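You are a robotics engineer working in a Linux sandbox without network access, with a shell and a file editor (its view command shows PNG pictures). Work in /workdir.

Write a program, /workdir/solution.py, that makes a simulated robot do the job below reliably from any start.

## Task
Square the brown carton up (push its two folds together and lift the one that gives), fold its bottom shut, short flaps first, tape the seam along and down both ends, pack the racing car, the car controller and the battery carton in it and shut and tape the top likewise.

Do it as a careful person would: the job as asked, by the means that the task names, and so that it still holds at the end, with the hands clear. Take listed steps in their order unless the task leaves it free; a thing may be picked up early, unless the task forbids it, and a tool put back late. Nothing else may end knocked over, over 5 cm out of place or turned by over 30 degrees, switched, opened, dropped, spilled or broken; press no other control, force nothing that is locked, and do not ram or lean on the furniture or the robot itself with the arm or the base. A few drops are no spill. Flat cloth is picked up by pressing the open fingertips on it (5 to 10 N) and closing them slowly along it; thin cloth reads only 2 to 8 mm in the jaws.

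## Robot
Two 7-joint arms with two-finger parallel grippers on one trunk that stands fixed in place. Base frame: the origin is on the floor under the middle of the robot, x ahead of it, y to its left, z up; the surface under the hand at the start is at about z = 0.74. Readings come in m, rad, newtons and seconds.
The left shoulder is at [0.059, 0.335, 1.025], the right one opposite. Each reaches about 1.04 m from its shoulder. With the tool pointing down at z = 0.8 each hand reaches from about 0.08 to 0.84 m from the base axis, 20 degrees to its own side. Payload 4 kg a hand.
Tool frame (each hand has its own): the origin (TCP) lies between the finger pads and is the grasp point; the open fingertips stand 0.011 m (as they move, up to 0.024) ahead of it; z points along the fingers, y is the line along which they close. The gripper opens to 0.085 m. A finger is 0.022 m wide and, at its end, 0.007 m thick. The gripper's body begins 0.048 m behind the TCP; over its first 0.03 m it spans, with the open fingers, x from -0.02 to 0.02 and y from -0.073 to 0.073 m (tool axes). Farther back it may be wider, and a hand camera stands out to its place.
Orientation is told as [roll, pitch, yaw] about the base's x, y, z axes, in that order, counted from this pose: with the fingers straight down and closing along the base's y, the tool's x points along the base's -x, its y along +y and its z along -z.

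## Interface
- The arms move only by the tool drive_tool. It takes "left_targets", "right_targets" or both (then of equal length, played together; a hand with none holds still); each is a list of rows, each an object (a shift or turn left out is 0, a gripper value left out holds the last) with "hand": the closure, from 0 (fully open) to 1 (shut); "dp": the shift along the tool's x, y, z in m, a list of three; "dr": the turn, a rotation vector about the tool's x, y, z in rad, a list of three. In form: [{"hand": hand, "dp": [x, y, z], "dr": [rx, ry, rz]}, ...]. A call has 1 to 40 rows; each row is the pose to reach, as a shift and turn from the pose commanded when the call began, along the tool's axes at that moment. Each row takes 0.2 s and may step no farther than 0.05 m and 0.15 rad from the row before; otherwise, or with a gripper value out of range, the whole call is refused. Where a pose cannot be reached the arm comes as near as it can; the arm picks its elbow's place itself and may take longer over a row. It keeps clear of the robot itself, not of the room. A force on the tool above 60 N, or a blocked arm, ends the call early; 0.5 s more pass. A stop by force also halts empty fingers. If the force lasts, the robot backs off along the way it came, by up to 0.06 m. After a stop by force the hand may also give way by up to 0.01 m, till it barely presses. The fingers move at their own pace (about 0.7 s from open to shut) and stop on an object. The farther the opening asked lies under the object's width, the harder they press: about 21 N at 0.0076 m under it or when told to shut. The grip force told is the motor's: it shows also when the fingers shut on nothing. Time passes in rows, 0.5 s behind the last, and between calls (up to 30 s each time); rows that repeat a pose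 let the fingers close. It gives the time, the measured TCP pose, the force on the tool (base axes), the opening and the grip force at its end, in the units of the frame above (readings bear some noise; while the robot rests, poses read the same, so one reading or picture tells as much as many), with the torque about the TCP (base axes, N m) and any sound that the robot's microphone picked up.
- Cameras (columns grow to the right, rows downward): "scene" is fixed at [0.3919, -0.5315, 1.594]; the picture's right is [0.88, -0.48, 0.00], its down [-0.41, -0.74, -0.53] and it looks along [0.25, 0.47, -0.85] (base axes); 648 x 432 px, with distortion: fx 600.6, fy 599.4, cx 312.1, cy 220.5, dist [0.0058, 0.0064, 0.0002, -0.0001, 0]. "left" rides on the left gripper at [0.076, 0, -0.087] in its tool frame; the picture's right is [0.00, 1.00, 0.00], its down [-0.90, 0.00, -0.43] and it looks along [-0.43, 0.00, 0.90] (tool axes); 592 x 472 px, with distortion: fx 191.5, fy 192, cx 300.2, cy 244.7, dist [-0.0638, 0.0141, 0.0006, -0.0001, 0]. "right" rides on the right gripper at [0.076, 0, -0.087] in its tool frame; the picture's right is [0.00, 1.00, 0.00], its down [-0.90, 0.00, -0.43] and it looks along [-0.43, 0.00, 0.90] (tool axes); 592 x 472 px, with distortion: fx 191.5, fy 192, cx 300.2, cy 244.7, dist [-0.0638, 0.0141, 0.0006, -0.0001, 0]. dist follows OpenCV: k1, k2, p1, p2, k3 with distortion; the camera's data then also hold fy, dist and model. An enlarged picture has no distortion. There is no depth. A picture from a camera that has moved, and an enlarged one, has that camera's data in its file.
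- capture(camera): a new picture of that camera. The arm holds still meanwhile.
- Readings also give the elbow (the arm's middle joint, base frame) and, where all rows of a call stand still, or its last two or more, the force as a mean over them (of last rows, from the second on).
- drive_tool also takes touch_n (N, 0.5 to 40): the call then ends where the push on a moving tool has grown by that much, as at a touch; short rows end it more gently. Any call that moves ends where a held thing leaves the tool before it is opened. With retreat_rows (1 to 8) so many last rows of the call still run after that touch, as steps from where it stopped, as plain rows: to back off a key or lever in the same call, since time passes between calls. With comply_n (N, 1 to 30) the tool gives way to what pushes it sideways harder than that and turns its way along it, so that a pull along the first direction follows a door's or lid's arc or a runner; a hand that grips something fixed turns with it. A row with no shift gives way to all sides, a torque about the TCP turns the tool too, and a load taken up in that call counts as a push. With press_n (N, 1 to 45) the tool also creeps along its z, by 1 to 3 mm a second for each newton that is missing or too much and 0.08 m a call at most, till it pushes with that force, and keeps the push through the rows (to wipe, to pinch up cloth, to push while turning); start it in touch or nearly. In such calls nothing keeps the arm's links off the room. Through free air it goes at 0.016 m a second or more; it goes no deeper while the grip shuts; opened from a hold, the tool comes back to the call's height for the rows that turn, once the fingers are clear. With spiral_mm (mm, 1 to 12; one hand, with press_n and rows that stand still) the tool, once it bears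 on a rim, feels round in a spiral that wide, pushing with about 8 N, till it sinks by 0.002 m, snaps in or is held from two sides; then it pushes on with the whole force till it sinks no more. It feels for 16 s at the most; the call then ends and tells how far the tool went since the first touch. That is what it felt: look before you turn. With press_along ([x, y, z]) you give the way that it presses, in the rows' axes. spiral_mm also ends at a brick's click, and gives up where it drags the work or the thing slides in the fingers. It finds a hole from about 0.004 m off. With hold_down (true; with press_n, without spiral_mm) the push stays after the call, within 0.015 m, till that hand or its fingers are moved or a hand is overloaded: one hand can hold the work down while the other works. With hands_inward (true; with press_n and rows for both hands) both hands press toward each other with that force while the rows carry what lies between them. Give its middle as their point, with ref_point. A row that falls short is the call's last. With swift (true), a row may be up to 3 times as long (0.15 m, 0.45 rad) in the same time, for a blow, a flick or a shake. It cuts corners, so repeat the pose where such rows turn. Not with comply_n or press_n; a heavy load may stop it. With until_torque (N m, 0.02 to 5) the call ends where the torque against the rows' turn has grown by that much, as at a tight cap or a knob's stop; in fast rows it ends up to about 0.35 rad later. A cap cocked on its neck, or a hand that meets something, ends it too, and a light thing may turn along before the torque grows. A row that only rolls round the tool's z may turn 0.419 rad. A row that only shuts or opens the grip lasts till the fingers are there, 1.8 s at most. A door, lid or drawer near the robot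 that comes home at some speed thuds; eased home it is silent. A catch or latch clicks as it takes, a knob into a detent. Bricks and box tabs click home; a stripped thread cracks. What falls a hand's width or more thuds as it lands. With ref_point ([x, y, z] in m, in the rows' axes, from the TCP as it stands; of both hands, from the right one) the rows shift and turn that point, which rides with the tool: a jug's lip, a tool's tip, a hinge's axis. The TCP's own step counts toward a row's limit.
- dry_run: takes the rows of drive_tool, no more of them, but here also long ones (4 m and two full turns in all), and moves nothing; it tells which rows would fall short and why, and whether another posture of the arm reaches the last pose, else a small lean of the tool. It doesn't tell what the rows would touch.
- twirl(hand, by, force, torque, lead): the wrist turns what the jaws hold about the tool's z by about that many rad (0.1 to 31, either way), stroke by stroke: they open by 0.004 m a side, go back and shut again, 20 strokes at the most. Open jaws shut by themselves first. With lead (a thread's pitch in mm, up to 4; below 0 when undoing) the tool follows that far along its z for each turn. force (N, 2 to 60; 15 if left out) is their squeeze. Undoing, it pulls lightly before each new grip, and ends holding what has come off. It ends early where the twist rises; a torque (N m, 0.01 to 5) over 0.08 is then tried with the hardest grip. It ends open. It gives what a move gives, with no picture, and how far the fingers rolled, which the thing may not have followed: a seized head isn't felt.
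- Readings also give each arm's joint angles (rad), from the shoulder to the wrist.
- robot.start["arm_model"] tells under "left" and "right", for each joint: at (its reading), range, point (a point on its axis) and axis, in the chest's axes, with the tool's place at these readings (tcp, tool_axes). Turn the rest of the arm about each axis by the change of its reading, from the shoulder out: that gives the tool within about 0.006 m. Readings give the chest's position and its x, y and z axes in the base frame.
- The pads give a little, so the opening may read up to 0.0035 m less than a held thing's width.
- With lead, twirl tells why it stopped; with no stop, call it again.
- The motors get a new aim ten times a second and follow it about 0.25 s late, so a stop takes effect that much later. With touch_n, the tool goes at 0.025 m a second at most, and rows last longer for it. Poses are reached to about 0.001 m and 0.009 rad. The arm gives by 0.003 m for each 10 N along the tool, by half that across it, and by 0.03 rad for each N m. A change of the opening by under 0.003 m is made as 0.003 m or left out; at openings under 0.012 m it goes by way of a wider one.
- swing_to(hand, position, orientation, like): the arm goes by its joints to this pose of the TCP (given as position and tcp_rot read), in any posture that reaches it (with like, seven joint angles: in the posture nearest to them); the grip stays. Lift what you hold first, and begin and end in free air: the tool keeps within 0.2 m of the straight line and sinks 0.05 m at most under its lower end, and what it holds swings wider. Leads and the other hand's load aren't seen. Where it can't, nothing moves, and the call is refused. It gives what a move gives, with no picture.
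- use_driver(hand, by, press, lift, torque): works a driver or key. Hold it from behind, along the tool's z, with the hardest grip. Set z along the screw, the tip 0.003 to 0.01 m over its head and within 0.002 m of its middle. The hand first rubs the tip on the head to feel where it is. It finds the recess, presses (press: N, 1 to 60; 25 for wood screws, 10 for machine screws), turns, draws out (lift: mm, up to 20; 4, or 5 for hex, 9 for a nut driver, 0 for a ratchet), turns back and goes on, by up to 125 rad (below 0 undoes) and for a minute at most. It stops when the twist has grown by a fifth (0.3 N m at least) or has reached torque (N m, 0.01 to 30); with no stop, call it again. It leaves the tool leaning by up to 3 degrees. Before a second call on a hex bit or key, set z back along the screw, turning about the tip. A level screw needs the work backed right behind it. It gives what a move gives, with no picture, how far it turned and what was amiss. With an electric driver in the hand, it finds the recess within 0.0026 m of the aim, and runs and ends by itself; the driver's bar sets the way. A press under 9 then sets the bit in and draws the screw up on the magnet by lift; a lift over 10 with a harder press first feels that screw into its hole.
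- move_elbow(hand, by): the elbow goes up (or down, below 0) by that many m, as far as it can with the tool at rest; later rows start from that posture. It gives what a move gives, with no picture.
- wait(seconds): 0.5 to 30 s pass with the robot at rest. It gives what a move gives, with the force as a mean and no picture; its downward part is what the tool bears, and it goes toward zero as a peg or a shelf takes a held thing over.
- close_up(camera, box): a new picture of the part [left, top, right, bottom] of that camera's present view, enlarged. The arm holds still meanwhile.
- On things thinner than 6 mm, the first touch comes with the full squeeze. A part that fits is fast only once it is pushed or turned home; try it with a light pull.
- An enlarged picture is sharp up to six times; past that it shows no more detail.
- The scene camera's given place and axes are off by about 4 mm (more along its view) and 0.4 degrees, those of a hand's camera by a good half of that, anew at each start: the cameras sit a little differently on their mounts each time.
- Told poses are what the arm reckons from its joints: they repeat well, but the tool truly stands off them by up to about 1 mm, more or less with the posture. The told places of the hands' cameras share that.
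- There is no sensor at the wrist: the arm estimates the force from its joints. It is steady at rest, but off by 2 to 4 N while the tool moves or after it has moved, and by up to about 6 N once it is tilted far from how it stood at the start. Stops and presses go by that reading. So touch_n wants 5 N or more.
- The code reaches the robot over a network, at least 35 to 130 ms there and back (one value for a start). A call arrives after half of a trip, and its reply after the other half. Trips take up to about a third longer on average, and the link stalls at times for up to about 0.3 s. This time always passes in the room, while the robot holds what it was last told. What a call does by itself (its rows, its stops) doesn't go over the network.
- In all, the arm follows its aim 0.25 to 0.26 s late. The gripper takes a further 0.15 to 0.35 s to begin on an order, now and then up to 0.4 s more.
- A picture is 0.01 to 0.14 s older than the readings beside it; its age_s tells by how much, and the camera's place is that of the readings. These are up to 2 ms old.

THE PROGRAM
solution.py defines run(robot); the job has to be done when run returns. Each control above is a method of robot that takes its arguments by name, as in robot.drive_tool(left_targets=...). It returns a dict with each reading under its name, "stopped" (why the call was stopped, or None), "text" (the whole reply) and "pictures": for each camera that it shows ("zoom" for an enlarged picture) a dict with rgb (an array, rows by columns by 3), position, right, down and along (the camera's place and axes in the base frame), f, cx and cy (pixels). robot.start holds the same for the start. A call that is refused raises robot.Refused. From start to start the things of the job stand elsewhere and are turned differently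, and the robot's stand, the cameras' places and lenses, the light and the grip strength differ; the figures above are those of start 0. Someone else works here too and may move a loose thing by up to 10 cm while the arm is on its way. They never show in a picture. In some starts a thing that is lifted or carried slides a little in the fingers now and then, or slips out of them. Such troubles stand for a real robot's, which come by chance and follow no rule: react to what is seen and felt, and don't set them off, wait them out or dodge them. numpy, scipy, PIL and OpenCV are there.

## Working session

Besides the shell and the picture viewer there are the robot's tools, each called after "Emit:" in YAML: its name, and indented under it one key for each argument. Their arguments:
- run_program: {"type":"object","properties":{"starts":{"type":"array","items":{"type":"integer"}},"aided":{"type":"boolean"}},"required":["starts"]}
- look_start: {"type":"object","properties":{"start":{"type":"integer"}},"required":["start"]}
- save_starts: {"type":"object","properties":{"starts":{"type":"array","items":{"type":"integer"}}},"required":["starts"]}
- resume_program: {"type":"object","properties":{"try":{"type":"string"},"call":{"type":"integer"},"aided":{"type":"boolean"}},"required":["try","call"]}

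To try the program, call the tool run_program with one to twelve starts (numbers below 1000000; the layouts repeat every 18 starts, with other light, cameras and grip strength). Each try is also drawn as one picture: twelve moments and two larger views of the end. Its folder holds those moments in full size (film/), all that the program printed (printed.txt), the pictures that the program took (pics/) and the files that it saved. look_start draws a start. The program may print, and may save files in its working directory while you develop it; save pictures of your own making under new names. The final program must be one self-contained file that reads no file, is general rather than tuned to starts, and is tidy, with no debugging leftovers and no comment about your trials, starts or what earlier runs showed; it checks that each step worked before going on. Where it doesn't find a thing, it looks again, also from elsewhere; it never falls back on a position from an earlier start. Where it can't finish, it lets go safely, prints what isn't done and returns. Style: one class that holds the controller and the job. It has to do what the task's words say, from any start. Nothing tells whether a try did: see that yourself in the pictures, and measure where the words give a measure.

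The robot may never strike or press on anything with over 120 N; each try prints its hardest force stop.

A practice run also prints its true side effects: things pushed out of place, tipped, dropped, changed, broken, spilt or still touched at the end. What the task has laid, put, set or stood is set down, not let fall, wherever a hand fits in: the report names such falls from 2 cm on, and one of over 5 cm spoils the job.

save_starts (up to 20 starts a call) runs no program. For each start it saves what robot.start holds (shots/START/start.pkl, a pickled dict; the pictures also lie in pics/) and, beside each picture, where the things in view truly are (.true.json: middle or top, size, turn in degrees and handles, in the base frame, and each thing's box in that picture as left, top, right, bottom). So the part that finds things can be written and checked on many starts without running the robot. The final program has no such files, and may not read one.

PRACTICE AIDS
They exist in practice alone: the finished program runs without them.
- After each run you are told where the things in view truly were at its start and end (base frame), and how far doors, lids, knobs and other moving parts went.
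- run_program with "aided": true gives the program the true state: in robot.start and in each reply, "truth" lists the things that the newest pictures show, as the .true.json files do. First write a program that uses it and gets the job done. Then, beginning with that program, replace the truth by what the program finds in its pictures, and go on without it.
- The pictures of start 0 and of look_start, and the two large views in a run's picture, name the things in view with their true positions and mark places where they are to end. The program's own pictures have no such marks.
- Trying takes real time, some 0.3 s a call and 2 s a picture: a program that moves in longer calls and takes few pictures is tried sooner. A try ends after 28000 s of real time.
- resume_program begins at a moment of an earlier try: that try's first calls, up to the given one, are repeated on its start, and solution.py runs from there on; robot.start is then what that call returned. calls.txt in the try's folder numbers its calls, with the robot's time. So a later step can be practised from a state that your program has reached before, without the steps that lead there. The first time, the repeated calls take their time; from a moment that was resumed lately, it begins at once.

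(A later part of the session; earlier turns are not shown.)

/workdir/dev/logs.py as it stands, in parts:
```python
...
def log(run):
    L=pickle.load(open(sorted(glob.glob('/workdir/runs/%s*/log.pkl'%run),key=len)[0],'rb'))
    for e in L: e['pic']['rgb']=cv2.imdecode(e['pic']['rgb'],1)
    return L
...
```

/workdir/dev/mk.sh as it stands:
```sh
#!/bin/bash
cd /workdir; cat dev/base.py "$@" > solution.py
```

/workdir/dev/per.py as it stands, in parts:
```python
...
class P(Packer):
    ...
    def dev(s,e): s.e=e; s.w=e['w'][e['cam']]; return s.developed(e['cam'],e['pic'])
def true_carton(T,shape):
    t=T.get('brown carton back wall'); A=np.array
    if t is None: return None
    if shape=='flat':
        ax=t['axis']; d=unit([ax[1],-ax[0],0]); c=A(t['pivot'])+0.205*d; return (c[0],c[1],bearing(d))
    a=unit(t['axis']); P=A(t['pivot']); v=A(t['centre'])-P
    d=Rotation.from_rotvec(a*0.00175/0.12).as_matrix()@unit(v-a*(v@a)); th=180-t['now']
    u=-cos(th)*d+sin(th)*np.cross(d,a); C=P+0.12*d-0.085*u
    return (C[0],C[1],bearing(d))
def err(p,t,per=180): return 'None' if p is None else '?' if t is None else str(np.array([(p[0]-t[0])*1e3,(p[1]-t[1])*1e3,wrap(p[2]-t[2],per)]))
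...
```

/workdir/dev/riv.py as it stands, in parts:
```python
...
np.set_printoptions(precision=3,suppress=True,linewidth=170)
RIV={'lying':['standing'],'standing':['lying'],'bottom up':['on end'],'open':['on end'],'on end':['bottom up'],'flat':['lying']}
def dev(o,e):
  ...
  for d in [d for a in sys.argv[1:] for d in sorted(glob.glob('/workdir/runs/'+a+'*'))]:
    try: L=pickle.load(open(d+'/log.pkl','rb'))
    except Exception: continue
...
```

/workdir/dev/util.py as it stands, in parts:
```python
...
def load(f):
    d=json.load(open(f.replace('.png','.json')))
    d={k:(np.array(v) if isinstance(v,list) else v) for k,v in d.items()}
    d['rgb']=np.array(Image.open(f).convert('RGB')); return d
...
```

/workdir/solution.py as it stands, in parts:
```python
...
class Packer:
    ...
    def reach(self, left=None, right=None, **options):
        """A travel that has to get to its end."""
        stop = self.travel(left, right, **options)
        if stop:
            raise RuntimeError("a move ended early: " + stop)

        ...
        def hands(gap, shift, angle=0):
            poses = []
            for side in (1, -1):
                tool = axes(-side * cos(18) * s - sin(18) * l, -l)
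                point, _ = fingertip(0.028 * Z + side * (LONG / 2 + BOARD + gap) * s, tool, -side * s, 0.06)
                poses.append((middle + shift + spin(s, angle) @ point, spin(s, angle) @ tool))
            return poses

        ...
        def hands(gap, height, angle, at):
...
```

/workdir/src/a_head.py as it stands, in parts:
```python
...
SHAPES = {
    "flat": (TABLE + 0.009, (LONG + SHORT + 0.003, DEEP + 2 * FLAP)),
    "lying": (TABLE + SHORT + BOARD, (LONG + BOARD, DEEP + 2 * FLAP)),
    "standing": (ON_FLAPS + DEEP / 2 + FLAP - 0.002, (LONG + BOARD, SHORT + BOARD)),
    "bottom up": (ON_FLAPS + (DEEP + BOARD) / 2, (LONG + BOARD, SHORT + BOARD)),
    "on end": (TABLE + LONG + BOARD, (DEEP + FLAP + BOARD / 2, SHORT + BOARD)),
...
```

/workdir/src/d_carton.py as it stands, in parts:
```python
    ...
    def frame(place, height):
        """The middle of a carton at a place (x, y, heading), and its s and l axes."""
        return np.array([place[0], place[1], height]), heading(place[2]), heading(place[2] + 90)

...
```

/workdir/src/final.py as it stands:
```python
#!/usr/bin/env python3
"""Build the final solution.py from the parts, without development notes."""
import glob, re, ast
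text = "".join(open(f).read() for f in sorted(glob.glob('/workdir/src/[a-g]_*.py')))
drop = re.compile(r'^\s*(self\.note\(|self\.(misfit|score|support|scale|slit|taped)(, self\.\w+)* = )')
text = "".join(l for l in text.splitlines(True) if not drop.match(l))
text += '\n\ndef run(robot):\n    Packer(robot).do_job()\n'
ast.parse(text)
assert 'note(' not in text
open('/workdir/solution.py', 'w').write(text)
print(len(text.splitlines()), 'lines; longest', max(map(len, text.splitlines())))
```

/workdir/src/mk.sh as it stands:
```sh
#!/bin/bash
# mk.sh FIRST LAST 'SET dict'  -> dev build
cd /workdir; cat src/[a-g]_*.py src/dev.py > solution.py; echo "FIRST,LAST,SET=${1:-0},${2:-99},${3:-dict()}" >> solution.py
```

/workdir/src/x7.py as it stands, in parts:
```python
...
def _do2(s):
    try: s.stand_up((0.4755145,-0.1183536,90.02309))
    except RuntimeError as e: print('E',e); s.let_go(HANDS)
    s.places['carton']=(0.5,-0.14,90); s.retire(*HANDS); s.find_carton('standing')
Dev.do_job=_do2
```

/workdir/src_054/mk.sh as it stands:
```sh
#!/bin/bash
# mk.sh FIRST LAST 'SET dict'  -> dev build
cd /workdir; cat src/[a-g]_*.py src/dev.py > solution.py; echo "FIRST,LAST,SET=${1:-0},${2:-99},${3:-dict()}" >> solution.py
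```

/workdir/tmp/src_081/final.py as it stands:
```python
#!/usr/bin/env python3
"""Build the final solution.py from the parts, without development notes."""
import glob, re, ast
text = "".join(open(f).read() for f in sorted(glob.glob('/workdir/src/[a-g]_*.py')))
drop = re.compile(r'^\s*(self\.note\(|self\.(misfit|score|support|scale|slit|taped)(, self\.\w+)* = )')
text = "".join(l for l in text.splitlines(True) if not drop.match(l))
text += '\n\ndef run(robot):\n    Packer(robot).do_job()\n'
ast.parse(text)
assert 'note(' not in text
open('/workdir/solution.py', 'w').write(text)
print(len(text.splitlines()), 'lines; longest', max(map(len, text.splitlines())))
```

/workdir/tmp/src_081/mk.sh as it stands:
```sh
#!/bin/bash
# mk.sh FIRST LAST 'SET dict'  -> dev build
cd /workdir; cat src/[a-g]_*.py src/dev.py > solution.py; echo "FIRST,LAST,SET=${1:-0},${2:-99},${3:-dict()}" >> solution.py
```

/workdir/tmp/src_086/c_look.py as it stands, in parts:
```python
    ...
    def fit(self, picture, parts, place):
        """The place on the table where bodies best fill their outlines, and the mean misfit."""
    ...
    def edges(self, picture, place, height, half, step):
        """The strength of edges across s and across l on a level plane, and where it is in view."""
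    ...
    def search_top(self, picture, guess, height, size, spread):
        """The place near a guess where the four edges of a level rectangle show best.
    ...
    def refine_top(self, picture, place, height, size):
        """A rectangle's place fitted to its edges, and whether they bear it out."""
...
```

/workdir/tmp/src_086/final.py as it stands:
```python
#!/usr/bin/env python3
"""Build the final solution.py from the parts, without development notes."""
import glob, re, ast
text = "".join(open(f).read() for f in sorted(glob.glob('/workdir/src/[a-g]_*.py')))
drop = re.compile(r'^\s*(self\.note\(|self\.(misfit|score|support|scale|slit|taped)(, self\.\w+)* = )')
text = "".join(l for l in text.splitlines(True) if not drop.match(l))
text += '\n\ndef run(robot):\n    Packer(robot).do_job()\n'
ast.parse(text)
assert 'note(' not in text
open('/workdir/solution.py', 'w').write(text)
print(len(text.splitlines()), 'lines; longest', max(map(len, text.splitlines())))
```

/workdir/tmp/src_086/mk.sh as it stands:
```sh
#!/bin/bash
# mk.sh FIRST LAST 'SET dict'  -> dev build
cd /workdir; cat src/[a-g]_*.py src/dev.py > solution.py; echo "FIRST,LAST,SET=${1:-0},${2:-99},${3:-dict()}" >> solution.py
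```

```bash
cd /workdir; cp -r src tmp/src_106; python3 - <<'EOF'
import sys; sys.path.insert(0,'dev'); from sub import sub
sub('c_look',
('''    def refine_top(self, picture, place, height, size):
        """A rectangle's place fitted to its edges, and whether they bear it out."""
        step, half = 0.001, np.round(np.array(size) * 500).astype(int)
        for window in (9, 6):
            strengths, _ = self.edges(picture, place, height, (half + 15) * step, step)
''','''    def refine_top(self, picture, place, height, size, loose):
        """A rectangle's place fitted to its edges, and whether they bear it out. A loose one may be out of square."""
        step, half, shear = 0.001, np.round(np.array(size) * 500).astype(int), 0.0
        for window in (9, 9, 6) if loose else (9, 6):
            strengths, _ = self.edges(picture, place, height, (half + 35) * step, step)
'''),
('''                line = half[axis] + 15 + sign * half[axis]
                for at in np.linspace(-0.85, 0.85, 12) * half[1 - axis]:
                    profile = strength[line - window:line + window + 1, half[1 - axis] + 15 + round(at)]
''','''                for at in np.linspace(-0.85, 0.85, 12) * half[1 - axis]:
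                    lever = math.radians(at) * (axis == 0) * loose
                    line = half[axis] + 35 + sign * half[axis] + round(lever * shear)
                    profile = strength[line - window:line + window + 1, half[1 - axis] + 35 + round(at)]
'''),
('''offsets.append(weights @ np.arange(-window, window + 1) / weights.sum())''','''offsets.append(weights @ np.arange(-window, window + 1) / weights.sum() + round(lever * shear))'''),
('''sign * half[axis] / 100])''','''sign * half[axis] / 100, lever])'''),
('''0.3 * x[3]], np.zeros(4), loss="cauchy")
            middle, s, l = self.frame(place, 0)
''','''0.3 * x[3]], [0, 0, 0, 0, shear], loss="cauchy")
            (middle, s, l), shear = self.frame(place, 0), np.clip(fit.x[4], -16, 16)
'''),
('''        place, sure = self.refine_top(picture, self.search_top(picture, guess, height, size, spread), height, size)
''','''        place = self.search_top(picture, guess, height, size, spread)
        place, sure = self.refine_top(picture, place, height, size, loose=shape == "standing")
'''),
('self.support, self.scale = support, fit.x[3]','self.support, self.scale, self.slit = support, fit.x[3], shear'))
EOF
sed -i 's/(misfit|score|support|scale|slit|taped)(, self\\.\\w+)\*/(misfit|score|support|scale|slit|taped)(, self\\.\\w+)*/' src/final.py
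cat > dev/shr.py <<'EOF'
from per import *
import os
from multiprocessing import Pool
def one(d):
    out=[]
    try: L=pickle.load(open(d+'/log.pkl','rb'))
    except Exception: return out
    s=P()
    for i,e in enumerate(L):
        if e['tag'] not in ('standing','lying','open','bottom up') or e.get('mount') is None or 'guess' not in e: continue
        if e['tag']!='standing' and i%3: continue
        try:
            e2=dict(e); pic=dict(e['pic']); 
            if pic['rgb'].ndim<3: pic['rgb']=cv2.imdecode(pic['rgb'],1)
            e2['pic']=pic; s.mounts[e['cam']]=e['mount']; s.table_tints[e['cam']]=e['tint']; p=s.dev(e2)
            h,size=SHAPES['standing']; g=s.search_top(p,e['guess'][0],h,size,e['guess'][1])
            a,sa=s.refine_top(p,g,h,size,False); b,sb=s.refine_top(p,g,h,size,True); t=true_carton(e['truth'],'x'); w=e['truth'].get('brown carton back wall',{}).get('now',0)
            out.append((e['tag'],os.path.basename(d),i,sa,sb,err(a,t),err(b,t),round(float(s.slit),1),round(90-w,1),s.support))
        except Exception as x: out.append(('ERR',d,i,repr(x)))
    return out
R=sum(Pool(8).map(one,sorted(glob.glob('/workdir/runs/08*')+glob.glob('/workdir/runs/09*')+glob.glob('/workdir/runs/10*'))),[])
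import collections
print(collections.Counter((r[0],r[3],r[4]) if r[0]!='ERR' else r[3] for r in R))
for r in R:
    if r[0]!='ERR' and (r[3]!=r[4] or (r[0]=='standing' and abs(r[7])>2.5)): print(*r)
for r in [r for r in R if r[0]=='standing'][:12]: print(*r)
EOF
cd dev; python3 shr.py
```

```text
Counter({('standing', np.True_, np.True_): 111, ('bottom up', np.False_, np.False_): 60, ('open', np.False_, np.False_): 51, ('lying', np.False_, np.False_): 41, ('lying', np.True_, np.True_): 7, ('standing', np.False_, np.True_): 3, ('bottom up', np.True_, np.True_): 2, ('bottom up', np.True_, np.False_): 2, ('standing', np.False_, np.False_): 2, ('lying', np.True_, np.False_): 1, ('open', np.False_, np.True_): 1, ('lying', np.False_, np.True_): 1})
lying 081_start44 18 True False [-55.1 -39.2  -0. ] [-52.6 -35.7  -2.5] -2.9 0.7 [ 3.  7.  9. 10.]
open 081_start48 48 False True [ 40.9 -46.2  -9.2] [ 43.4 -43.9 -10.6] -4.3 0.2 [ 2.  7.  9. 12.]
bottom up 082_start61 24 True False [-22.7  13.9   0.7] [-23.1  14.6  -0. ] -0.9 0.6 [ 2.  7. 10. 10.]
bottom up 087_start101 24 True False [-22.7  12.9  -0.3] [-22.6  12.8  -0.2] 0.2 -0.4 [ 3.  6.  9. 11.]
lying 097_start109 3 False True [ 35.1  27.  -89.9] [35.1 29.6 87.9] -2.2 0.8 [ 4.  8.  8. 12.]
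standing 102_start109 0 False True [1.5 4.8 0.8] [-0.1 -1.4  0.8] -9.6 9.6 [12. 12. 12. 12.]
standing 102_start109 1 True True [1.7 5.4 0.8] [-0.1 -1.4  0.8] -9.7 9.6 [12. 12. 12. 12.]
standing 102_start109 2 True True [10.9 42.7  2.1] [10.7 40.   1. ] -6.3 9.6 [ 8.  9. 10. 12.]
standing 102_start109 3 True True [2.2 5.1 1. ] [ 0.6 -1.   1.2] -9.2 9.6 [12. 12. 12. 12.]
standing 102_start109 4 True True [ 5.4 16.8  0.7] [ 4.7 14.6  0.9] 4.5 9.6 [ 7.  9. 11. 12.]
standing 102_start109 5 False True [0.2 0.3 0.9] [ 0.  -0.6  0.7] -9.8 9.6 [12. 12. 12. 12.]
standing 102_start109 6 False True [1.6 2.  1.5] [ 0.9 -0.3  1.4] -8.9 9.6 [12. 12. 12. 12.]
standing 103_start109 0 True True [ 0.4 -0.6  0.5] [ 0.7 -0.5  0.3] -5.5 5.6 [12. 12. 12. 12.]
standing 103_start109 1 True True [ 0.1 -1.6  1.4] [ 0.6 -1.2  0.5] -5.6 5.6 [12. 12. 12. 12.]
standing 081_start44 20 True True [-0.  -1.6  0.2] [-0.  -1.6  0.1] -0.5 0.2 [12. 12. 12. 12.]
standing 081_start44 21 True True [-0.  -1.4  0.1] [-0.  -1.4 -0.1] -0.4 0.2 [12. 12. 12. 12.]
standing 081_start44 22 True True [-0.1 -0.  -0.3] [-0.2 -0.1 -0.2] 0.3 -0.3 [12. 12. 12. 12.]
standing 081_start48 16 True True [ 0.4  0.5 -0. ] [ 0.1  0.5 -0.7] -0.7 -0.3 [11. 12. 12. 12.]
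standing 081_start48 17 True True [-0.4  0.4 -0.2] [-0.4  0.4 -0.3] -0.1 -0.3 [12. 12. 12. 12.]
standing 081_start48 18 True True [-0.2 -0.3  0.3] [-0.1 -0.3  0.2] -0.7 -0.8 [12. 12. 12. 12.]
standing 081_start49 19 True True [-0.2 -0.  -1.2] [-0.2 -0.  -0.9] 0.6 -0.9 [12. 12. 12. 12.]
standing 081_start49 20 True True [-0.4  0.3 -1.2] [-0.4  0.2 -0.8] 0.6 -0.9 [12. 12. 12. 12.]
standing 081_start49 21 True True [-2.5 -0.4 -0.2] [-2.4 -0.6  0.4] 1.1 -0.7 [11. 12. 12. 12.]
standing 081_start50 17 True True ? ? 1.0 90 [ 0. 12. 12. 12.]
standing 081_start50 18 True True ? ? 1.1 90 [ 0. 12. 12. 12.]
standing 081_start50 19 True True [-1.6  0.   0.1] [-0.7  0.4  0.1] -0.8 -0.5 [12. 12. 12. 12.]
```

```bash
cd /workdir; cat runs/102_start109/dev.txt | cut -c1-170; tail -5 runs/102_start109/calls.txt | cut -c1-150; grep -n "^FIRST" runs/102_start109/*.py | cut -c1-900; ls runs/102_start109
```

```text
t176    squeeze L [-1.7 23.7 -3.5] R [ -0.9 -23.7  -0.5] w 59.2 59.2 
t182   STOP [('stand_up', 988)] stopped in row 19 (right hand): the held thin
t183    squeeze L [-0.8 13.  -2.3] R [ -0.4 -13.1   0.2] w 53.2 59.5 
t185   STOP [('stand_up', 989)] stopped in row 5 (left hand): the held thing 
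t187    squeeze L [-0.2  4.6  0. ] R [-1.3 -5.   3.4] w 62.4 59.2 
t199 see #0 standing 0.495 -0.135 75 False err [1.5 4.8 0.8] sc 1.22 [ 3.  5. 12. 12.] -0.4 wall 100 z 0.876 
t200 see #1 standing 0.496 -0.134 75 True err [1.7 5.4 0.8] sc 1.22 [ 5.  6. 12. 12.] -0.7 wall 100 z 0.876 
t201 see #2 standing 0.505 -0.097 77 True err [10.9 42.7  2.1] sc 1.13 [ 6.  6.  9. 11.] 0.2 wall 100 z 0.876 
t206 see #3 standing 0.496 -0.134 75 True err [2.2 5.1 1. ] sc 1.19 [ 3.  7. 11. 12.] -0.3 wall 100 z 0.876 
t208 see #4 standing 0.499 -0.123 75 True err [ 5.4 16.8  0.7] sc 1.26 [ 4. 11. 12. 12.] -0.5 wall 100 z 0.876 
t213 see #5 standing 0.494 -0.139 75 False err [0.2 0.3 0.9] sc 1.16 [ 3.  3. 12. 12.] -0.3 wall 100 z 0.876 
t220 see #6 standing 0.495 -0.137 76 False err [1.6 2.  1.5] sc 1.15 [ 4.  5. 12. 12.] -0.9 wall 100 z 0.876 
97 207.8 s capture
98 213.4 s drive_tool
99 213.4 s capture
100 219.9 s drive_tool
101 220.0 s capture
1659:FIRST,LAST,SET=2,3,dict(mounts={'left':np.array([-0.00046, 0.00126, 0.00062, 0.00663, 0.00425, 0.00125]),'right':np.array([-0.00023, 0.00117, 0.00046, 0.00158, -0.00102, -0.00047])},table_tints={'left':np.array([0.13404, 0.37742, 4.84785]),'right':np.array([0.24435, 0.43437, 4.757])},places={'racing car':(0.375,0.49,0,),'car controller':(0.375,0.4,0,),'battery carton':(0.375,0.31,0,),'tape gun':(0.5958,-0.5845,5.6413,'plate',),'carton':(0.5,-0.14,91.3051,)},gun_home=None,parked=['racing car', 'car controller', 'battery carton'],)
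calls.txt
dev.txt
film
film.png
log.pkl
moves.pkl
pics
printed.txt
solution.py
```

```bash
cd /workdir; python3 - <<'EOF'
import sys; sys.path.insert(0,'dev'); from sub import sub
sub('d_carton',
('''tool, -side * s, 0.06)''','''tool, -side * s, 0.08)'''),
('''self.reach(*hands(0.06, 0.16 * Z), jaws={"left": 0.06, "right": 0.06})''','''self.reach(*hands(0.06, 0.16 * Z), jaws={"left": 0.08, "right": 0.08})'''))
EOF
S=$(grep "^FIRST" runs/102_start109/solution.py | sed 's/^FIRST,LAST,SET=2,3,//'); bash src/mk.sh 3 6 "$S"; tail -1 solution.py | cut -c1-100
```

```text
FIRST,LAST,SET=3,6,dict(mounts={'left':np.array([-0.00046, 0.00126, 0.00062, 0.00663, 0.00425, 0.001
```

Emit:
resume_program:
  try: "102_start109"
  call: 101
  aided: true

```text
start 109: the program ran to its end; ended at 483 s after 129 calls; force stops 0; side effects: none; picture: runs/107_start109/film.png
truly, at the start (base frame, m): brown carton middle [0.553, -0.21, 0.742], turned -81.0 degrees; racing car middle [0.396, 0.012, 0.758], turned 32.0 degrees; brown carton inside top [0.508, -0.217, 0.828], turned -81.0 degrees; car controller middle [0.534, 0.037, 0.756], turned -92.0 degrees; battery carton middle [0.606, 0.02, 0.766], turned 26.0 degrees; brown carton back bottom flap middle [0.485, -0.392, 0.752], turned to 0.0 degrees (shut 90.0, open 0.0); brown carton right bottom flap middle [0.494, -0.426, 0.745], turned to -0.0 degrees (shut 90.0, open 0.0); brown carton front bottom flap middle [0.46, -0.224, 0.742], turned to 0.0 degrees (shut 90.0, open 0.0); brown carton left bottom flap middle [0.458, -0.189, 0.749], turned to 0.0 degrees (shut 90.0, open 0.0); brown carton back wall middle [0.578, -0.378, 0.752], turned to 178.0 degrees (shut 90.0, open 0.0); spoiler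 middle [0.565, 0.205, 0.771], turned -90.0 degrees; brown carton right wall middle [0.583, -0.413, 0.745], turned to 2.0 degrees (shut 90.0, open 0.0); brown carton left wall middle [0.547, -0.175, 0.749], turned to 2.0 degrees (shut 90.0, open 0.0); lamp bar middle [0.52, 0.278, 0.76], turned -90.0 degrees; brown carton back top flap middle [0.671, -0.364, 0.752], turned to 0.0 degrees (shut 90.0, open 0.0); brown carton right top flap middle [0.672, -0.399, 0.745], turned to -0.0 degrees (shut 90.0, open 0.0)
truly, at the end (base frame, m): brown carton middle [0.477, -0.056, 0.792], turned 19.0 degrees; racing car middle [0.377, 0.491, 0.758], turned 0.0 degrees; car controller middle [0.376, 0.4, 0.756], turned 180.0 degrees; battery carton middle [0.374, 0.31, 0.766], turned 0.0 degrees; spoiler middle [0.565, 0.205, 0.771], turned -90.0 degrees; lamp bar middle [0.52, 0.278, 0.76], turned -90.0 degrees; aerial tube middle [0.6, 0.335, 0.818], turned -90.0 degrees; bumper middle [0.52, 0.342, 0.762], turned -90.0 degrees; brown carton back top flap middle [0.53, -0.22, 0.886], turned to 1.2 degrees (shut 90.0, open 0.0); bumper middle [0.52, 0.392, 0.762], turned -90.0 degrees; brown carton front top flap middle [0.477, -0.055, 0.886], turned to -1.2 degrees (shut 90.0, open 0.0); truck body middle [0.693, 0.285, 0.784], turned -90.0 degrees; red tape gun middle [0.597, -0.586, 0.769], turned 5.0 degrees; brown carton left top flap middle [0.388, -0.177, 0.882], turned to 0.0 degrees (shut 90.0, open 0.0); brown carton back wall middle [0.531, -0.221, 0.792], turned to 89.4 degrees (shut 90.0, open 0.0); brown carton right top flap middle [0.619, -0.099, 0.882], turned to -0.0 degrees (shut 90.0, open 0.0)
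truly, parts that move: brown carton back bottom flap turns from 90 (shut) to 0 (open) degrees: 0 at the start, -1.4 to 90.3 on the way, 90.2 at the end; brown carton right bottom flap turns from 90 (shut) to 0 (open) degrees: -0 at the start, -0 to 90.8 on the way, 89.9 at the end; brown carton front bottom flap turns from 90 (shut) to 0 (open) degrees: 0 at the start, -1.5 to 90.3 on the way, 90.2 at the end; brown carton left bottom flap turns from 90 (shut) to 0 (open) degrees: 0 at the start, 0 to 90.6 on the way, 89.9 at the end; brown carton back wall turns from 90 (shut) to 0 (open) degrees: 178 at the start, 66.3 to 178 on the way, 89.4 at the end; brown carton right wall turns from 90 (shut) to 0 (open) degrees: 2 at the start, 2 to 113.7 on the way, 90.6 at the end; brown carton left wall turns from 90 (shut) to 0 (open) degrees: 2 at the start, 2 to 113.7 on the way, 90.6 at the end; brown carton back top flap turns from 90 (shut) to 0 (open) degrees: 0 at the start, -1 to 3.5 on the way, 1.2 at the end
The carton is packed and taped.
t483
```

```bash
cd /workdir; python3 src/final.py; grep -n "self.slit\|self.support\|self.scale\|self.misfit\|self.score\|self.taped" solution.py; python3 -m pyflakes solution.py 2>/dev/null; cp solution.py tmp/solution_108.py; sed -n '/def refine_top/,/def see_carton/p' solution.py
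```

```text
1552 lines; longest 128
    def refine_top(self, picture, place, height, size, loose):
        """A rectangle's place fitted to its edges, and whether they bear it out. A loose one may be out of square."""
        step, half, shear = 0.001, np.round(np.array(size) * 500).astype(int), 0.0
        for window in (9, 9, 6) if loose else (9, 6):
            strengths, _ = self.edges(picture, place, height, (half + 35) * step, step)
            rows, offsets, sides = [], [], []
            for axis, sign in product((0, 1), (-1, 1)):
                strength = np.moveaxis(strengths[axis], axis, 0)
                for at in np.linspace(-0.85, 0.85, 12) * half[1 - axis]:
                    lever = math.radians(at) * (axis == 0) * loose
                    line = half[axis] + 35 + sign * half[axis] + round(lever * shear)
                    profile = strength[line - window:line + window + 1, half[1 - axis] + 35 + round(at)]
                    if profile.max() > 0.09:
                        weights = np.maximum(profile - 0.5 * profile.max(), 0)
                        offsets.append(weights @ np.arange(-window, window + 1) / weights.sum() + round(lever * shear))
                        rows.append([1 - axis, axis, math.radians(at) * (2 * axis - 1), sign * half[axis] / 100, lever])
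                        sides.append(2 * axis + (sign > 0))
            if len(rows) < 12:
                return place, False
            rows = np.array(rows)
            fit = least_squares(lambda x: np.r_[rows @ x - offsets, 0.3 * x[3]], [0, 0, 0, 0, shear], loss="cauchy")
            (middle, s, l), shear = self.frame(place, 0), np.clip(fit.x[4], -16, 16)
            place = (*(middle + step * (fit.x[0] * s + fit.x[1] * l))[:2], place[2] + fit.x[2])
        support = np.sort(np.bincount(sides, np.abs(fit.fun[:-1]) < 3.5, 4))
        return place, support[1] >= 6 and support.sum() >= 30 and abs(fit.x[3]) < 4

    def see_carton(self, picture, shape, guess, spread):
```

Emit:
run_program:
  starts: [118,119,120,121,122,123,124,125,126,127,128,129]

```text
start 118: the program ran to its end; ended at 723 s after 386 calls; force stops 0; side effects: none; picture: runs/108_start118/film.png
truly, at the start (base frame, m): brown carton middle [0.651, -0.171, 0.742], turned -93.0 degrees; racing car middle [0.462, -0.02, 0.758], turned 88.0 degrees; brown carton inside top [0.606, -0.168, 0.828], turned -93.0 degrees; car controller middle [0.622, 0.029, 0.756], turned 127.0 degrees; battery carton middle [0.763, 0.071, 0.766], turned 60.0 degrees; spoiler middle [0.615, 0.205, 0.771], turned -90.0 degrees; lamp bar middle [0.57, 0.278, 0.76], turned -90.0 degrees; brown carton back bottom flap middle [0.547, -0.335, 0.752], turned to 0.0 degrees (shut 90.0, open 0.0); aerial tube middle [0.65, 0.335, 0.818], turned -90.0 degrees; brown carton right bottom flap middle [0.549, -0.37, 0.745], turned to -0.0 degrees (shut 90.0, open 0.0); bumper middle [0.57, 0.342, 0.762], turned -90.0 degrees; brown carton front bottom flap middle [0.557, -0.165, 0.742], turned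 to 0.0 degrees (shut 90.0, open 0.0); truck body middle [0.743, 0.285, 0.784], turned -90.0 degrees; brown carton left bottom flap middle [0.563, -0.131, 0.749], turned to 0.0 degrees (shut 90.0, open 0.0); brown carton back wall middle [0.641, -0.341, 0.752], turned to 178.0 degrees (shut 90.0, open 0.0); brown carton right wall middle [0.639, -0.376, 0.745], turned to 2.0 degrees (shut 90.0, open 0.0)
truly, at the end (base frame, m): brown carton middle [0.475, -0.06, 0.792], turned 18.0 degrees; lamp bar middle [0.57, 0.278, 0.76], turned -90.0 degrees; spoiler middle [0.615, 0.205, 0.771], turned -90.0 degrees; bumper middle [0.57, 0.342, 0.762], turned -90.0 degrees; aerial tube middle [0.65, 0.335, 0.818], turned -90.0 degrees; bumper middle [0.57, 0.392, 0.762], turned -90.0 degrees; red tape gun middle [0.616, -0.536, 0.769], turned 15.0 degrees; brown carton back top flap middle [0.514, -0.185, 0.843], turned to 90.2 degrees (shut 90.0, open 0.0); brown carton back wall middle [0.527, -0.226, 0.792], turned to 89.2 degrees (shut 90.0, open 0.0); brown carton left top flap middle [0.427, -0.169, 0.839], turned to 90.0 degrees (shut 90.0, open 0.0); truck body middle [0.743, 0.285, 0.784], turned -90.0 degrees; brown carton front top flap middle [0.488, -0.101, 0.843], turned to 90.3 degrees (shut 90.0, open 0.0); brown carton left wall middle [0.385, -0.182, 0.792], turned to 90.8 degrees (shut 90.0, open 0.0); brown carton right top flap middle [0.575, -0.118, 0.839], turned to 90.0 degrees (shut 90.0, open 0.0)
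truly, parts that move: brown carton back bottom flap turns from 90 (shut) to 0 (open) degrees: 0 at the start, -1.4 to 90.3 on the way, 90 at the end; brown carton right bottom flap turns from 90 (shut) to 0 (open) degrees: -0 at the start, -0 to 91.3 on the way, 89.7 at the end; brown carton front bottom flap turns from 90 (shut) to 0 (open) degrees: 0 at the start, -1.5 to 90.3 on the way, 90 at the end; brown carton left bottom flap turns from 90 (shut) to 0 (open) degrees: 0 at the start, 0 to 91.1 on the way, 89.7 at the end; brown carton back wall turns from 90 (shut) to 0 (open) degrees: 178 at the start, 46 to 178 on the way, 89.2 at the end; brown carton right wall turns from 90 (shut) to 0 (open) degrees: 2 at the start, 2 to 134 on the way, 90.8 at the end; brown carton back top flap turns from 90 (shut) to 0 (open) degrees: 0 at the start, -1.2 to 90.3 on the way, 90.2 at the end; brown carton right top flap turns from 90 (shut) to 0 (open) degrees: -0 at the start, -0 to 90 on the way, 90 at the end
Trouble: a move ended early: the car controller slipped out of the fingers
The carton is packed and taped.

start 119: the program ran to its end; ended at 714 s after 355 calls; force stops 0; side effects: none; picture: runs/108_start119/film.png
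truly, at the start (base frame, m): racing car middle [0.54, 0.094, 0.758], turned -82.0 degrees; brown carton inside top [0.6, -0.11, 0.828], turned -123.0 degrees; car controller middle [0.428, -0.005, 0.756], turned -64.0 degrees; battery carton middle [0.672, 0.124, 0.766], turned -89.0 degrees; spoiler middle [0.615, 0.255, 0.771], turned -90.0 degrees; lamp bar middle [0.57, 0.328, 0.76], turned -90.0 degrees; brown carton back bottom flap middle [0.466, -0.226, 0.752], turned to 0.0 degrees (shut 90.0, open 0.0); aerial tube middle [0.65, 0.385, 0.818], turned -90.0 degrees; brown carton right bottom flap middle [0.45, -0.257, 0.745], turned to -0.0 degrees (shut 90.0, open 0.0); brown carton back wall middle [0.545, -0.277, 0.752], turned to 178.0 degrees (shut 90.0, open 0.0); bumper middle [0.57, 0.392, 0.762], turned -90.0 degrees; brown carton back top flap middle [0.624, -0.328, 0.752], turned to 0.0 degrees (shut 90.0, open 0.0); truck body middle [0.743, 0.335, 0.784], turned -90.0 degrees; bumper middle [0.57, 0.442, 0.762], turned -90.0 degrees; brown carton left bottom flap middle [0.581, -0.056, 0.749], turned to 0.0 degrees (shut 90.0, open 0.0); brown carton front bottom flap middle [0.559, -0.083, 0.742], turned to 0.0 degrees (shut 90.0, open 0.0)
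truly, at the end (base frame, m): brown carton middle [0.475, -0.062, 0.792], turned 18.0 degrees; spoiler middle [0.615, 0.255, 0.771], turned -90.0 degrees; lamp bar middle [0.57, 0.328, 0.76], turned -90.0 degrees; aerial tube middle [0.65, 0.385, 0.818], turned -90.0 degrees; bumper middle [0.57, 0.392, 0.762], turned -90.0 degrees; bumper middle [0.57, 0.442, 0.762], turned -90.0 degrees; brown carton back top flap middle [0.515, -0.186, 0.843], turned to 90.2 degrees (shut 90.0, open 0.0); red tape gun middle [0.654, -0.523, 0.769], turned 0.0 degrees; brown carton back wall middle [0.529, -0.227, 0.792], turned to 89.9 degrees (shut 90.0, open 0.0); brown carton left top flap middle [0.427, -0.169, 0.839], turned to 90.0 degrees (shut 90.0, open 0.0); truck body middle [0.743, 0.335, 0.784], turned -90.0 degrees; brown carton front top flap middle [0.488, -0.103, 0.843], turned to 90.3 degrees (shut 90.0, open 0.0); brown carton left wall middle [0.386, -0.183, 0.792], turned to 90.1 degrees (shut 90.0, open 0.0); brown carton right top flap middle [0.577, -0.12, 0.839], turned to 90.0 degrees (shut 90.0, open 0.0)
truly, parts that move: brown carton back bottom flap turns from 90 (shut) to 0 (open) degrees: 0 at the start, -1.5 to 90.3 on the way, 90 at the end; brown carton right bottom flap turns from 90 (shut) to 0 (open) degrees: -0 at the start, -0 to 91.3 on the way, 89.7 at the end; brown carton back wall turns from 90 (shut) to 0 (open) degrees: 178 at the start, 46 to 178 on the way, 89.9 at the end; brown carton back top flap turns from 90 (shut) to 0 (open) degrees: 0 at the start, -1.1 to 90.3 on the way, 90.2 at the end; brown carton left bottom flap turns from 90 (shut) to 0 (open) degrees: 0 at the start, 0 to 91.3 on the way, 89.7 at the end; brown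 carton front bottom flap turns from 90 (shut) to 0 (open) degrees: 0 at the start, -1.5 to 90.3 on the way, 90 at the end; brown carton front top flap turns from 90 (shut) to 0 (open) degrees: 0 at the start, -1.8 to 90.3 on the way, 90.3 at the end; brown carton left wall turns from 90 (shut) to 0 (open) degrees: 2 at the start, 2 to 134 on the way, 90.1 at the end
The carton is packed and taped.

start 120: the program ran to its end; ended at 810 s after 423 calls; force stops 0; side effects: none; picture: runs/108_start120/film.png
truly, at the start (base frame, m): racing car middle [0.404, 0.167, 0.758], turned -7.0 degrees; brown carton inside top [0.485, -0.025, 0.828], turned -149.0 degrees; car controller middle [0.655, 0.143, 0.756], turned 49.0 degrees; battery carton middle [0.773, 0.119, 0.766], turned 118.0 degrees; spoiler middle [0.565, 0.305, 0.771], turned -90.0 degrees; lamp bar middle [0.52, 0.378, 0.76], turned -90.0 degrees; brown carton back wall middle [0.363, -0.151, 0.752], turned to 178.0 degrees (shut 90.0, open 0.0); aerial tube middle [0.6, 0.435, 0.818], turned -90.0 degrees; brown carton back top flap middle [0.411, -0.231, 0.752], turned to 0.0 degrees (shut 90.0, open 0.0); brown carton left wall middle [0.538, -0.045, 0.749], turned to 2.0 degrees (shut 90.0, open 0.0); bumper middle [0.52, 0.442, 0.762], turned -90.0 degrees; brown carton front top flap middle [0.556, -0.143, 0.742], turned to 0.0 degrees (shut 90.0, open 0.0); brown carton right wall middle [0.332, -0.169, 0.745], turned to 2.0 degrees (shut 90.0, open 0.0); brown carton back bottom flap middle [0.314, -0.071, 0.752], turned to 0.0 degrees (shut 90.0, open 0.0); brown carton left top flap middle [0.584, -0.122, 0.749], turned to 0.0 degrees (shut 90.0, open 0.0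); brown carton right top flap middle [0.379, -0.246, 0.745], turned to -0.0 degrees (shut 90.0, open 0.0)
truly, at the end (base frame, m): brown carton middle [0.475, -0.059, 0.792], turned 19.0 degrees; spoiler middle [0.565, 0.305, 0.771], turned -90.0 degrees; lamp bar middle [0.52, 0.378, 0.76], turned -90.0 degrees; red tape gun middle [0.578, -0.502, 0.769], turned -11.0 degrees; aerial tube middle [0.6, 0.435, 0.818], turned -90.0 degrees; bumper middle [0.52, 0.442, 0.762], turned -90.0 degrees; brown carton back top flap middle [0.517, -0.183, 0.843], turned to 90.3 degrees (shut 90.0, open 0.0); truck body middle [0.693, 0.385, 0.784], turned -90.0 degrees; brown carton back wall middle [0.531, -0.223, 0.792], turned to 89.9 degrees (shut 90.0, open 0.0); bumper middle [0.52, 0.492, 0.762], turned -90.0 degrees; brown carton left top flap middle [0.429, -0.167, 0.839], turned to 90.0 degrees (shut 90.0, open 0.0); brown carton front top flap middle [0.489, -0.1, 0.843], turned to 90.3 degrees (shut 90.0, open 0.0); brown carton left wall middle [0.388, -0.181, 0.792], turned to 90.1 degrees (shut 90.0, open 0.0); brown carton right top flap middle [0.578, -0.115, 0.839], turned to 90.0 degrees (shut 90.0, open 0.0)
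truly, parts that move: brown carton back wall turns from 90 (shut) to 0 (open) degrees: 178 at the start, 46.2 to 178 on the way, 89.9 at the end; brown carton back top flap turns from 90 (shut) to 0 (open) degrees: 0 at the start, -1.2 to 90.3 on the way, 90.3 at the end; brown carton left wall turns from 90 (shut) to 0 (open) degrees: 2 at the start, 2 to 133.8 on the way, 90.1 at the end; brown carton front top flap turns from 90 (shut) to 0 (open) degrees: 0 at the start, -1.4 to 90.3 on the way, 90.3 at the end; brown carton right wall turns from 90 (shut) to 0 (open) degrees: 2 at the start, 2 to 133.8 on the way, 90.1 at the end; brown carton back bottom flap turns from 90 (shut) to 0 (open) degrees: 0 at the start, -1.5 to 90.3 on the way, 90 at the end; brown carton left top flap turns from 90 (shut) to 0 (open) degrees: 0 at the start, 0 to 91 on the way, 90 at the end; brown carton right top flap turns from 90 (shut) to 0 (open) degrees: -0 at the start, -0.1 to 91.2 on the way, 90 at the end
Trouble: a move ended early: the car controller slipped out of the fingers
Trouble: a move ended early: the tape gun slipped out of the fingers
Trouble: a move ended early: the tape gun slipped out of the fingers
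The carton is packed and taped.

start 121: the program ran to its end; ended at 755 s after 391 calls; force stops 0; side effects: none; picture: runs/108_start121/film.png
truly, at the start (base frame, m): brown carton middle [0.652, -0.14, 0.742], turned -82.0 degrees; racing car middle [0.596, 0.073, 0.758], turned 126.0 degrees; brown carton inside top [0.608, -0.146, 0.828], turned -82.0 degrees; car controller middle [0.718, 0.102, 0.756], turned 115.0 degrees; battery carton middle [0.861, 0.111, 0.766], turned 143.0 degrees; brown carton front bottom flap middle [0.559, -0.153, 0.742], turned to 0.0 degrees (shut 90.0, open 0.0); brown carton left bottom flap middle [0.558, -0.118, 0.749], turned to 0.0 degrees (shut 90.0, open 0.0); brown carton back bottom flap middle [0.584, -0.321, 0.752], turned to 0.0 degrees (shut 90.0, open 0.0); spoiler middle [0.665, 0.255, 0.771], turned -90.0 degrees; brown carton right bottom flap middle [0.593, -0.356, 0.745], turned to -0.0 degrees (shut 90.0, open 0.0); brown carton left wall middle [0.647, -0.105, 0.749], turned to 2.0 degrees (shut 90.0, open 0.0); brown carton back wall middle [0.677, -0.308, 0.752], turned to 178.0 degrees (shut 90.0, open 0.0); lamp bar middle [0.62, 0.328, 0.76], turned -90.0 degrees; brown carton right wall middle [0.682, -0.343, 0.745], turned to 2.0 degrees (shut 90.0, open 0.0); bumper middle [0.62, 0.392, 0.762], turned -90.0 degrees; aerial tube middle [0.7, 0.385, 0.818], turned -90.0 degrees
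truly, at the end (base frame, m): brown carton middle [0.476, -0.058, 0.792], turned 20.0 degrees; spoiler middle [0.665, 0.255, 0.771], turned -90.0 degrees; lamp bar middle [0.62, 0.328, 0.76], turned -90.0 degrees; red tape gun middle [0.591, -0.562, 0.769], turned 29.0 degrees; bumper middle [0.62, 0.392, 0.762], turned -90.0 degrees; aerial tube middle [0.7, 0.385, 0.818], turned -90.0 degrees; brown carton back top flap middle [0.516, -0.182, 0.843], turned to 90.3 degrees (shut 90.0, open 0.0); brown carton back wall middle [0.531, -0.223, 0.792], turned to 88.9 degrees (shut 90.0, open 0.0); bumper middle [0.62, 0.442, 0.762], turned -90.0 degrees; brown carton left top flap middle [0.429, -0.168, 0.839], turned to 90.0 degrees (shut 90.0, open 0.0); brown carton front top flap middle [0.49, -0.099, 0.843], turned to 90.3 degrees (shut 90.0, open 0.0); brown carton left wall middle [0.388, -0.181, 0.792], turned to 91.1 degrees (shut 90.0, open 0.0); brown carton right top flap middle [0.577, -0.113, 0.839], turned to 90.0 degrees (shut 90.0, open 0.0); truck body middle [0.793, 0.335, 0.784], turned -90.0 degrees
truly, parts that move: brown carton front bottom flap turns from 90 (shut) to 0 (open) degrees: 0 at the start, -1.5 to 90.3 on the way, 90 at the end; brown carton left bottom flap turns from 90 (shut) to 0 (open) degrees: 0 at the start, 0 to 91.8 on the way, 89.7 at the end; brown carton back bottom flap turns from 90 (shut) to 0 (open) degrees: 0 at the start, -1.4 to 90.3 on the way, 90 at the end; brown carton right bottom flap turns from 90 (shut) to 0 (open) degrees: -0 at the start, -0 to 91.8 on the way, 89.7 at the end; brown carton left wall turns from 90 (shut) to 0 (open) degrees: 2 at the start, 2 to 134.3 on the way, 91.1 at the end; brown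 carton back wall turns from 90 (shut) to 0 (open) degrees: 178 at the start, 45.7 to 178 on the way, 88.9 at the end; brown carton right wall turns from 90 (shut) to 0 (open) degrees: 2 at the start, 2 to 134.3 on the way, 91.1 at the end; brown carton back top flap turns from 90 (shut) to 0 (open) degrees: 0 at the start, -1.1 to 90.4 on the way, 90.3 at the end
Trouble: a move ended early: the battery carton slipped out of the fingers
The carton is packed and taped.

start 122: the program ran to its end; ended at 729 s after 364 calls; force stops 0; side effects: none; picture: runs/108_start122/film.png
truly, at the start (base frame, m): brown carton middle [0.515, -0.331, 0.742], turned -137.0 degrees; racing car middle [0.476, -0.004, 0.758], turned 29.0 degrees; brown carton inside top [0.485, -0.299, 0.828], turned -137.0 degrees; car controller middle [0.72, 0.024, 0.756], turned -158.0 degrees; battery carton middle [0.691, -0.064, 0.766], turned 147.0 degrees; spoiler middle [0.565, 0.155, 0.771], turned -90.0 degrees; lamp bar middle [0.52, 0.228, 0.76], turned -90.0 degrees; brown carton back bottom flap middle [0.328, -0.38, 0.752], turned to 0.0 degrees (shut 90.0, open 0.0); brown carton front bottom flap middle [0.451, -0.263, 0.742], turned to 0.0 degrees (shut 90.0, open 0.0); brown carton back wall middle [0.392, -0.448, 0.752], turned to 178.0 degrees (shut 90.0, open 0.0); brown carton left bottom flap middle [0.479, -0.242, 0.749], turned to 0.0 degrees (shut 90.0, open 0.0); brown carton left wall middle [0.541, -0.307, 0.749], turned to 2.0 degrees (shut 90.0, open 0.0); aerial tube middle [0.6, 0.285, 0.818], turned -90.0 degrees; bumper middle [0.52, 0.292, 0.762], turned -90.0 degrees; brown carton right bottom flap middle [0.305, -0.407,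 0.745], turned to -0.0 degrees (shut 90.0, open 0.0); brown carton right wall middle [0.367, -0.473, 0.745], turned to 2.0 degrees (shut 90.0, open 0.0)
truly, at the end (base frame, m): brown carton middle [0.478, -0.059, 0.792], turned 18.0 degrees; aerial tube middle [0.6, 0.285, 0.818], turned -90.0 degrees; lamp bar middle [0.52, 0.228, 0.76], turned -90.0 degrees; bumper middle [0.52, 0.292, 0.762], turned -90.0 degrees; spoiler middle [0.565, 0.155, 0.771], turned -90.0 degrees; bumper middle [0.52, 0.342, 0.762], turned -90.0 degrees; truck body middle [0.693, 0.235, 0.784], turned -90.0 degrees; red tape gun middle [0.572, -0.627, 0.769], turned 24.0 degrees; brown carton back top flap middle [0.516, -0.184, 0.843], turned to 90.3 degrees (shut 90.0, open 0.0); brown carton back wall middle [0.529, -0.225, 0.792], turned to 88.9 degrees (shut 90.0, open 0.0); brown carton left top flap middle [0.429, -0.168, 0.839], turned to 90.0 degrees (shut 90.0, open 0.0); brown carton front top flap middle [0.491, -0.1, 0.843], turned to 90.3 degrees (shut 90.0, open 0.0); post stopper middle [0.71, 0.397, 0.761], turned -90.0 degrees; brown carton left wall middle [0.388, -0.18, 0.792], turned to 91.1 degrees (shut 90.0, open 0.0); truck chassis middle [0.583, 0.54, 0.806], turned -90.0 degrees; brown carton right top flap middle [0.578, -0.116, 0.839], turned to 90.0 degrees (shut 90.0, open 0.0)
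truly, parts that move: brown carton back bottom flap turns from 90 (shut) to 0 (open) degrees: 0 at the start, -1.4 to 90.3 on the way, 90 at the end; brown carton front bottom flap turns from 90 (shut) to 0 (open) degrees: 0 at the start, -1.5 to 90.3 on the way, 90 at the end; brown carton back wall turns from 90 (shut) to 0 (open) degrees: 178 at the start, 46.2 to 178 on the way, 88.9 at the end; brown carton left bottom flap turns from 90 (shut) to 0 (open) degrees: 0 at the start, 0 to 92 on the way, 89.7 at the end; brown carton left wall turns from 90 (shut) to 0 (open) degrees: 2 at the start, 2 to 133.8 on the way, 91.1 at the end; brown carton right bottom flap turns from 90 (shut) to 0 (open) degrees: -0 at the start, -0 to 92 on the way, 89.7 at the end; brown carton right wall turns from 90 (shut) to 0 (open) degrees: 2 at the start, 2 to 133.8 on the way, 91.1 at the end; brown carton back top flap turns from 90 (shut) to 0 (open) degrees: 0 at the start, -1.3 to 90.3 on the way, 90.3 at the end
The carton is packed and taped.

start 123: the program ran to its end; ended at 802 s after 431 calls; force stops 0; side effects: none; picture: runs/108_start123/film.png
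truly, at the start (base frame, m): racing car middle [0.47, 0.202, 0.758], turned -168.0 degrees; brown carton inside top [0.556, -0.111, 0.828], turned 172.0 degrees; car controller middle [0.624, 0.055, 0.756], turned 161.0 degrees; battery carton middle [0.689, 0.177, 0.766], turned -81.0 degrees; brown carton front top flap middle [0.536, -0.247, 0.742], turned to 0.0 degrees (shut 90.0, open 0.0); brown carton left top flap middle [0.571, -0.249, 0.749], turned to 0.0 degrees (shut 90.0, open 0.0); brown carton back top flap middle [0.368, -0.223, 0.752], turned to 0.0 degrees (shut 90.0, open 0.0); brown carton left wall middle [0.584, -0.16, 0.749], turned to 2.0 degrees (shut 90.0, open 0.0); brown carton back wall middle [0.382, -0.13, 0.752], turned to 178.0 degrees (shut 90.0, open 0.0); brown carton right top flap middle [0.334, -0.214, 0.745], turned to -0.0 degrees (shut 90.0, open 0.0); brown carton left bottom flap middle [0.597, -0.071, 0.749], turned to 0.0 degrees (shut 90.0, open 0.0); brown carton front bottom flap middle [0.563, -0.062, 0.742], turned to 0.0 degrees (shut 90.0, open 0.0); brown carton back bottom flap middle [0.395, -0.037, 0.752], turned to 0.0 degrees (shut 90.0, open 0.0); spoiler middle [0.665, 0.305, 0.771], turned -90.0 degrees; lamp bar middle [0.62, 0.378, 0.76], turned -90.0 degrees
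truly, at the end (base frame, m): brown carton middle [0.473, -0.061, 0.792], turned 20.0 degrees; spoiler middle [0.665, 0.305, 0.771], turned -90.0 degrees; lamp bar middle [0.62, 0.378, 0.76], turned -90.0 degrees; brown carton back top flap middle [0.511, -0.185, 0.843], turned to 90.2 degrees (shut 90.0, open 0.0); brown carton back wall middle [0.526, -0.226, 0.792], turned to 88.0 degrees (shut 90.0, open 0.0); brown carton left top flap middle [0.426, -0.172, 0.839], turned to 90.0 degrees (shut 90.0, open 0.0); bumper middle [0.62, 0.442, 0.762], turned -90.0 degrees; aerial tube middle [0.7, 0.435, 0.818], turned -90.0 degrees; brown carton front top flap middle [0.488, -0.101, 0.843], turned to 90.3 degrees (shut 90.0, open 0.0); brown carton left wall middle [0.385, -0.185, 0.792], turned to 92.0 degrees (shut 90.0, open 0.0); bumper middle [0.62, 0.492, 0.762], turned -90.0 degrees; brown carton right top flap middle [0.573, -0.115, 0.839], turned to 90.0 degrees (shut 90.0, open 0.0)
truly, parts that move: brown carton front top flap turns from 90 (shut) to 0 (open) degrees: 0 at the start, -2 to 90.3 on the way, 90.3 at the end; brown carton left top flap turns from 90 (shut) to 0 (open) degrees: 0 at the start, 0 to 90.5 on the way, 90 at the end; brown carton back top flap turns from 90 (shut) to 0 (open) degrees: 0 at the start, -1.3 to 90.3 on the way, 90.2 at the end; brown carton left wall turns from 90 (shut) to 0 (open) degrees: 2 at the start, 2 to 134.3 on the way, 92 at the end; brown carton back wall turns from 90 (shut) to 0 (open) degrees: 178 at the start, 45.7 to 178 on the way, 88 at the end; brown carton right top flap turns from 90 (shut) to 0 (open) degrees: -0 at the start, -0.1 to 90.9 on the way, 90 at the end; brown carton left bottom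 flap turns from 90 (shut) to 0 (open) degrees: 0 at the start, 0 to 90.7 on the way, 89.7 at the end; brown carton front bottom flap turns from 90 (shut) to 0 (open) degrees: 0 at the start, -1.5 to 90.3 on the way, 90 at the end
Trouble: a move ended early: the racing car slipped out of the fingers
Trouble: a move ended early: the racing car slipped out of the fingers
Trouble: a move ended early: the battery carton slipped out of the fingers
Trouble: a move ended early: the battery carton slipped out of the fingers
The carton is packed and taped.

start 124: the program ran to its end; ended at 809 s after 415 calls; force stops 0; side effects: none; picture: runs/108_start124/film.png
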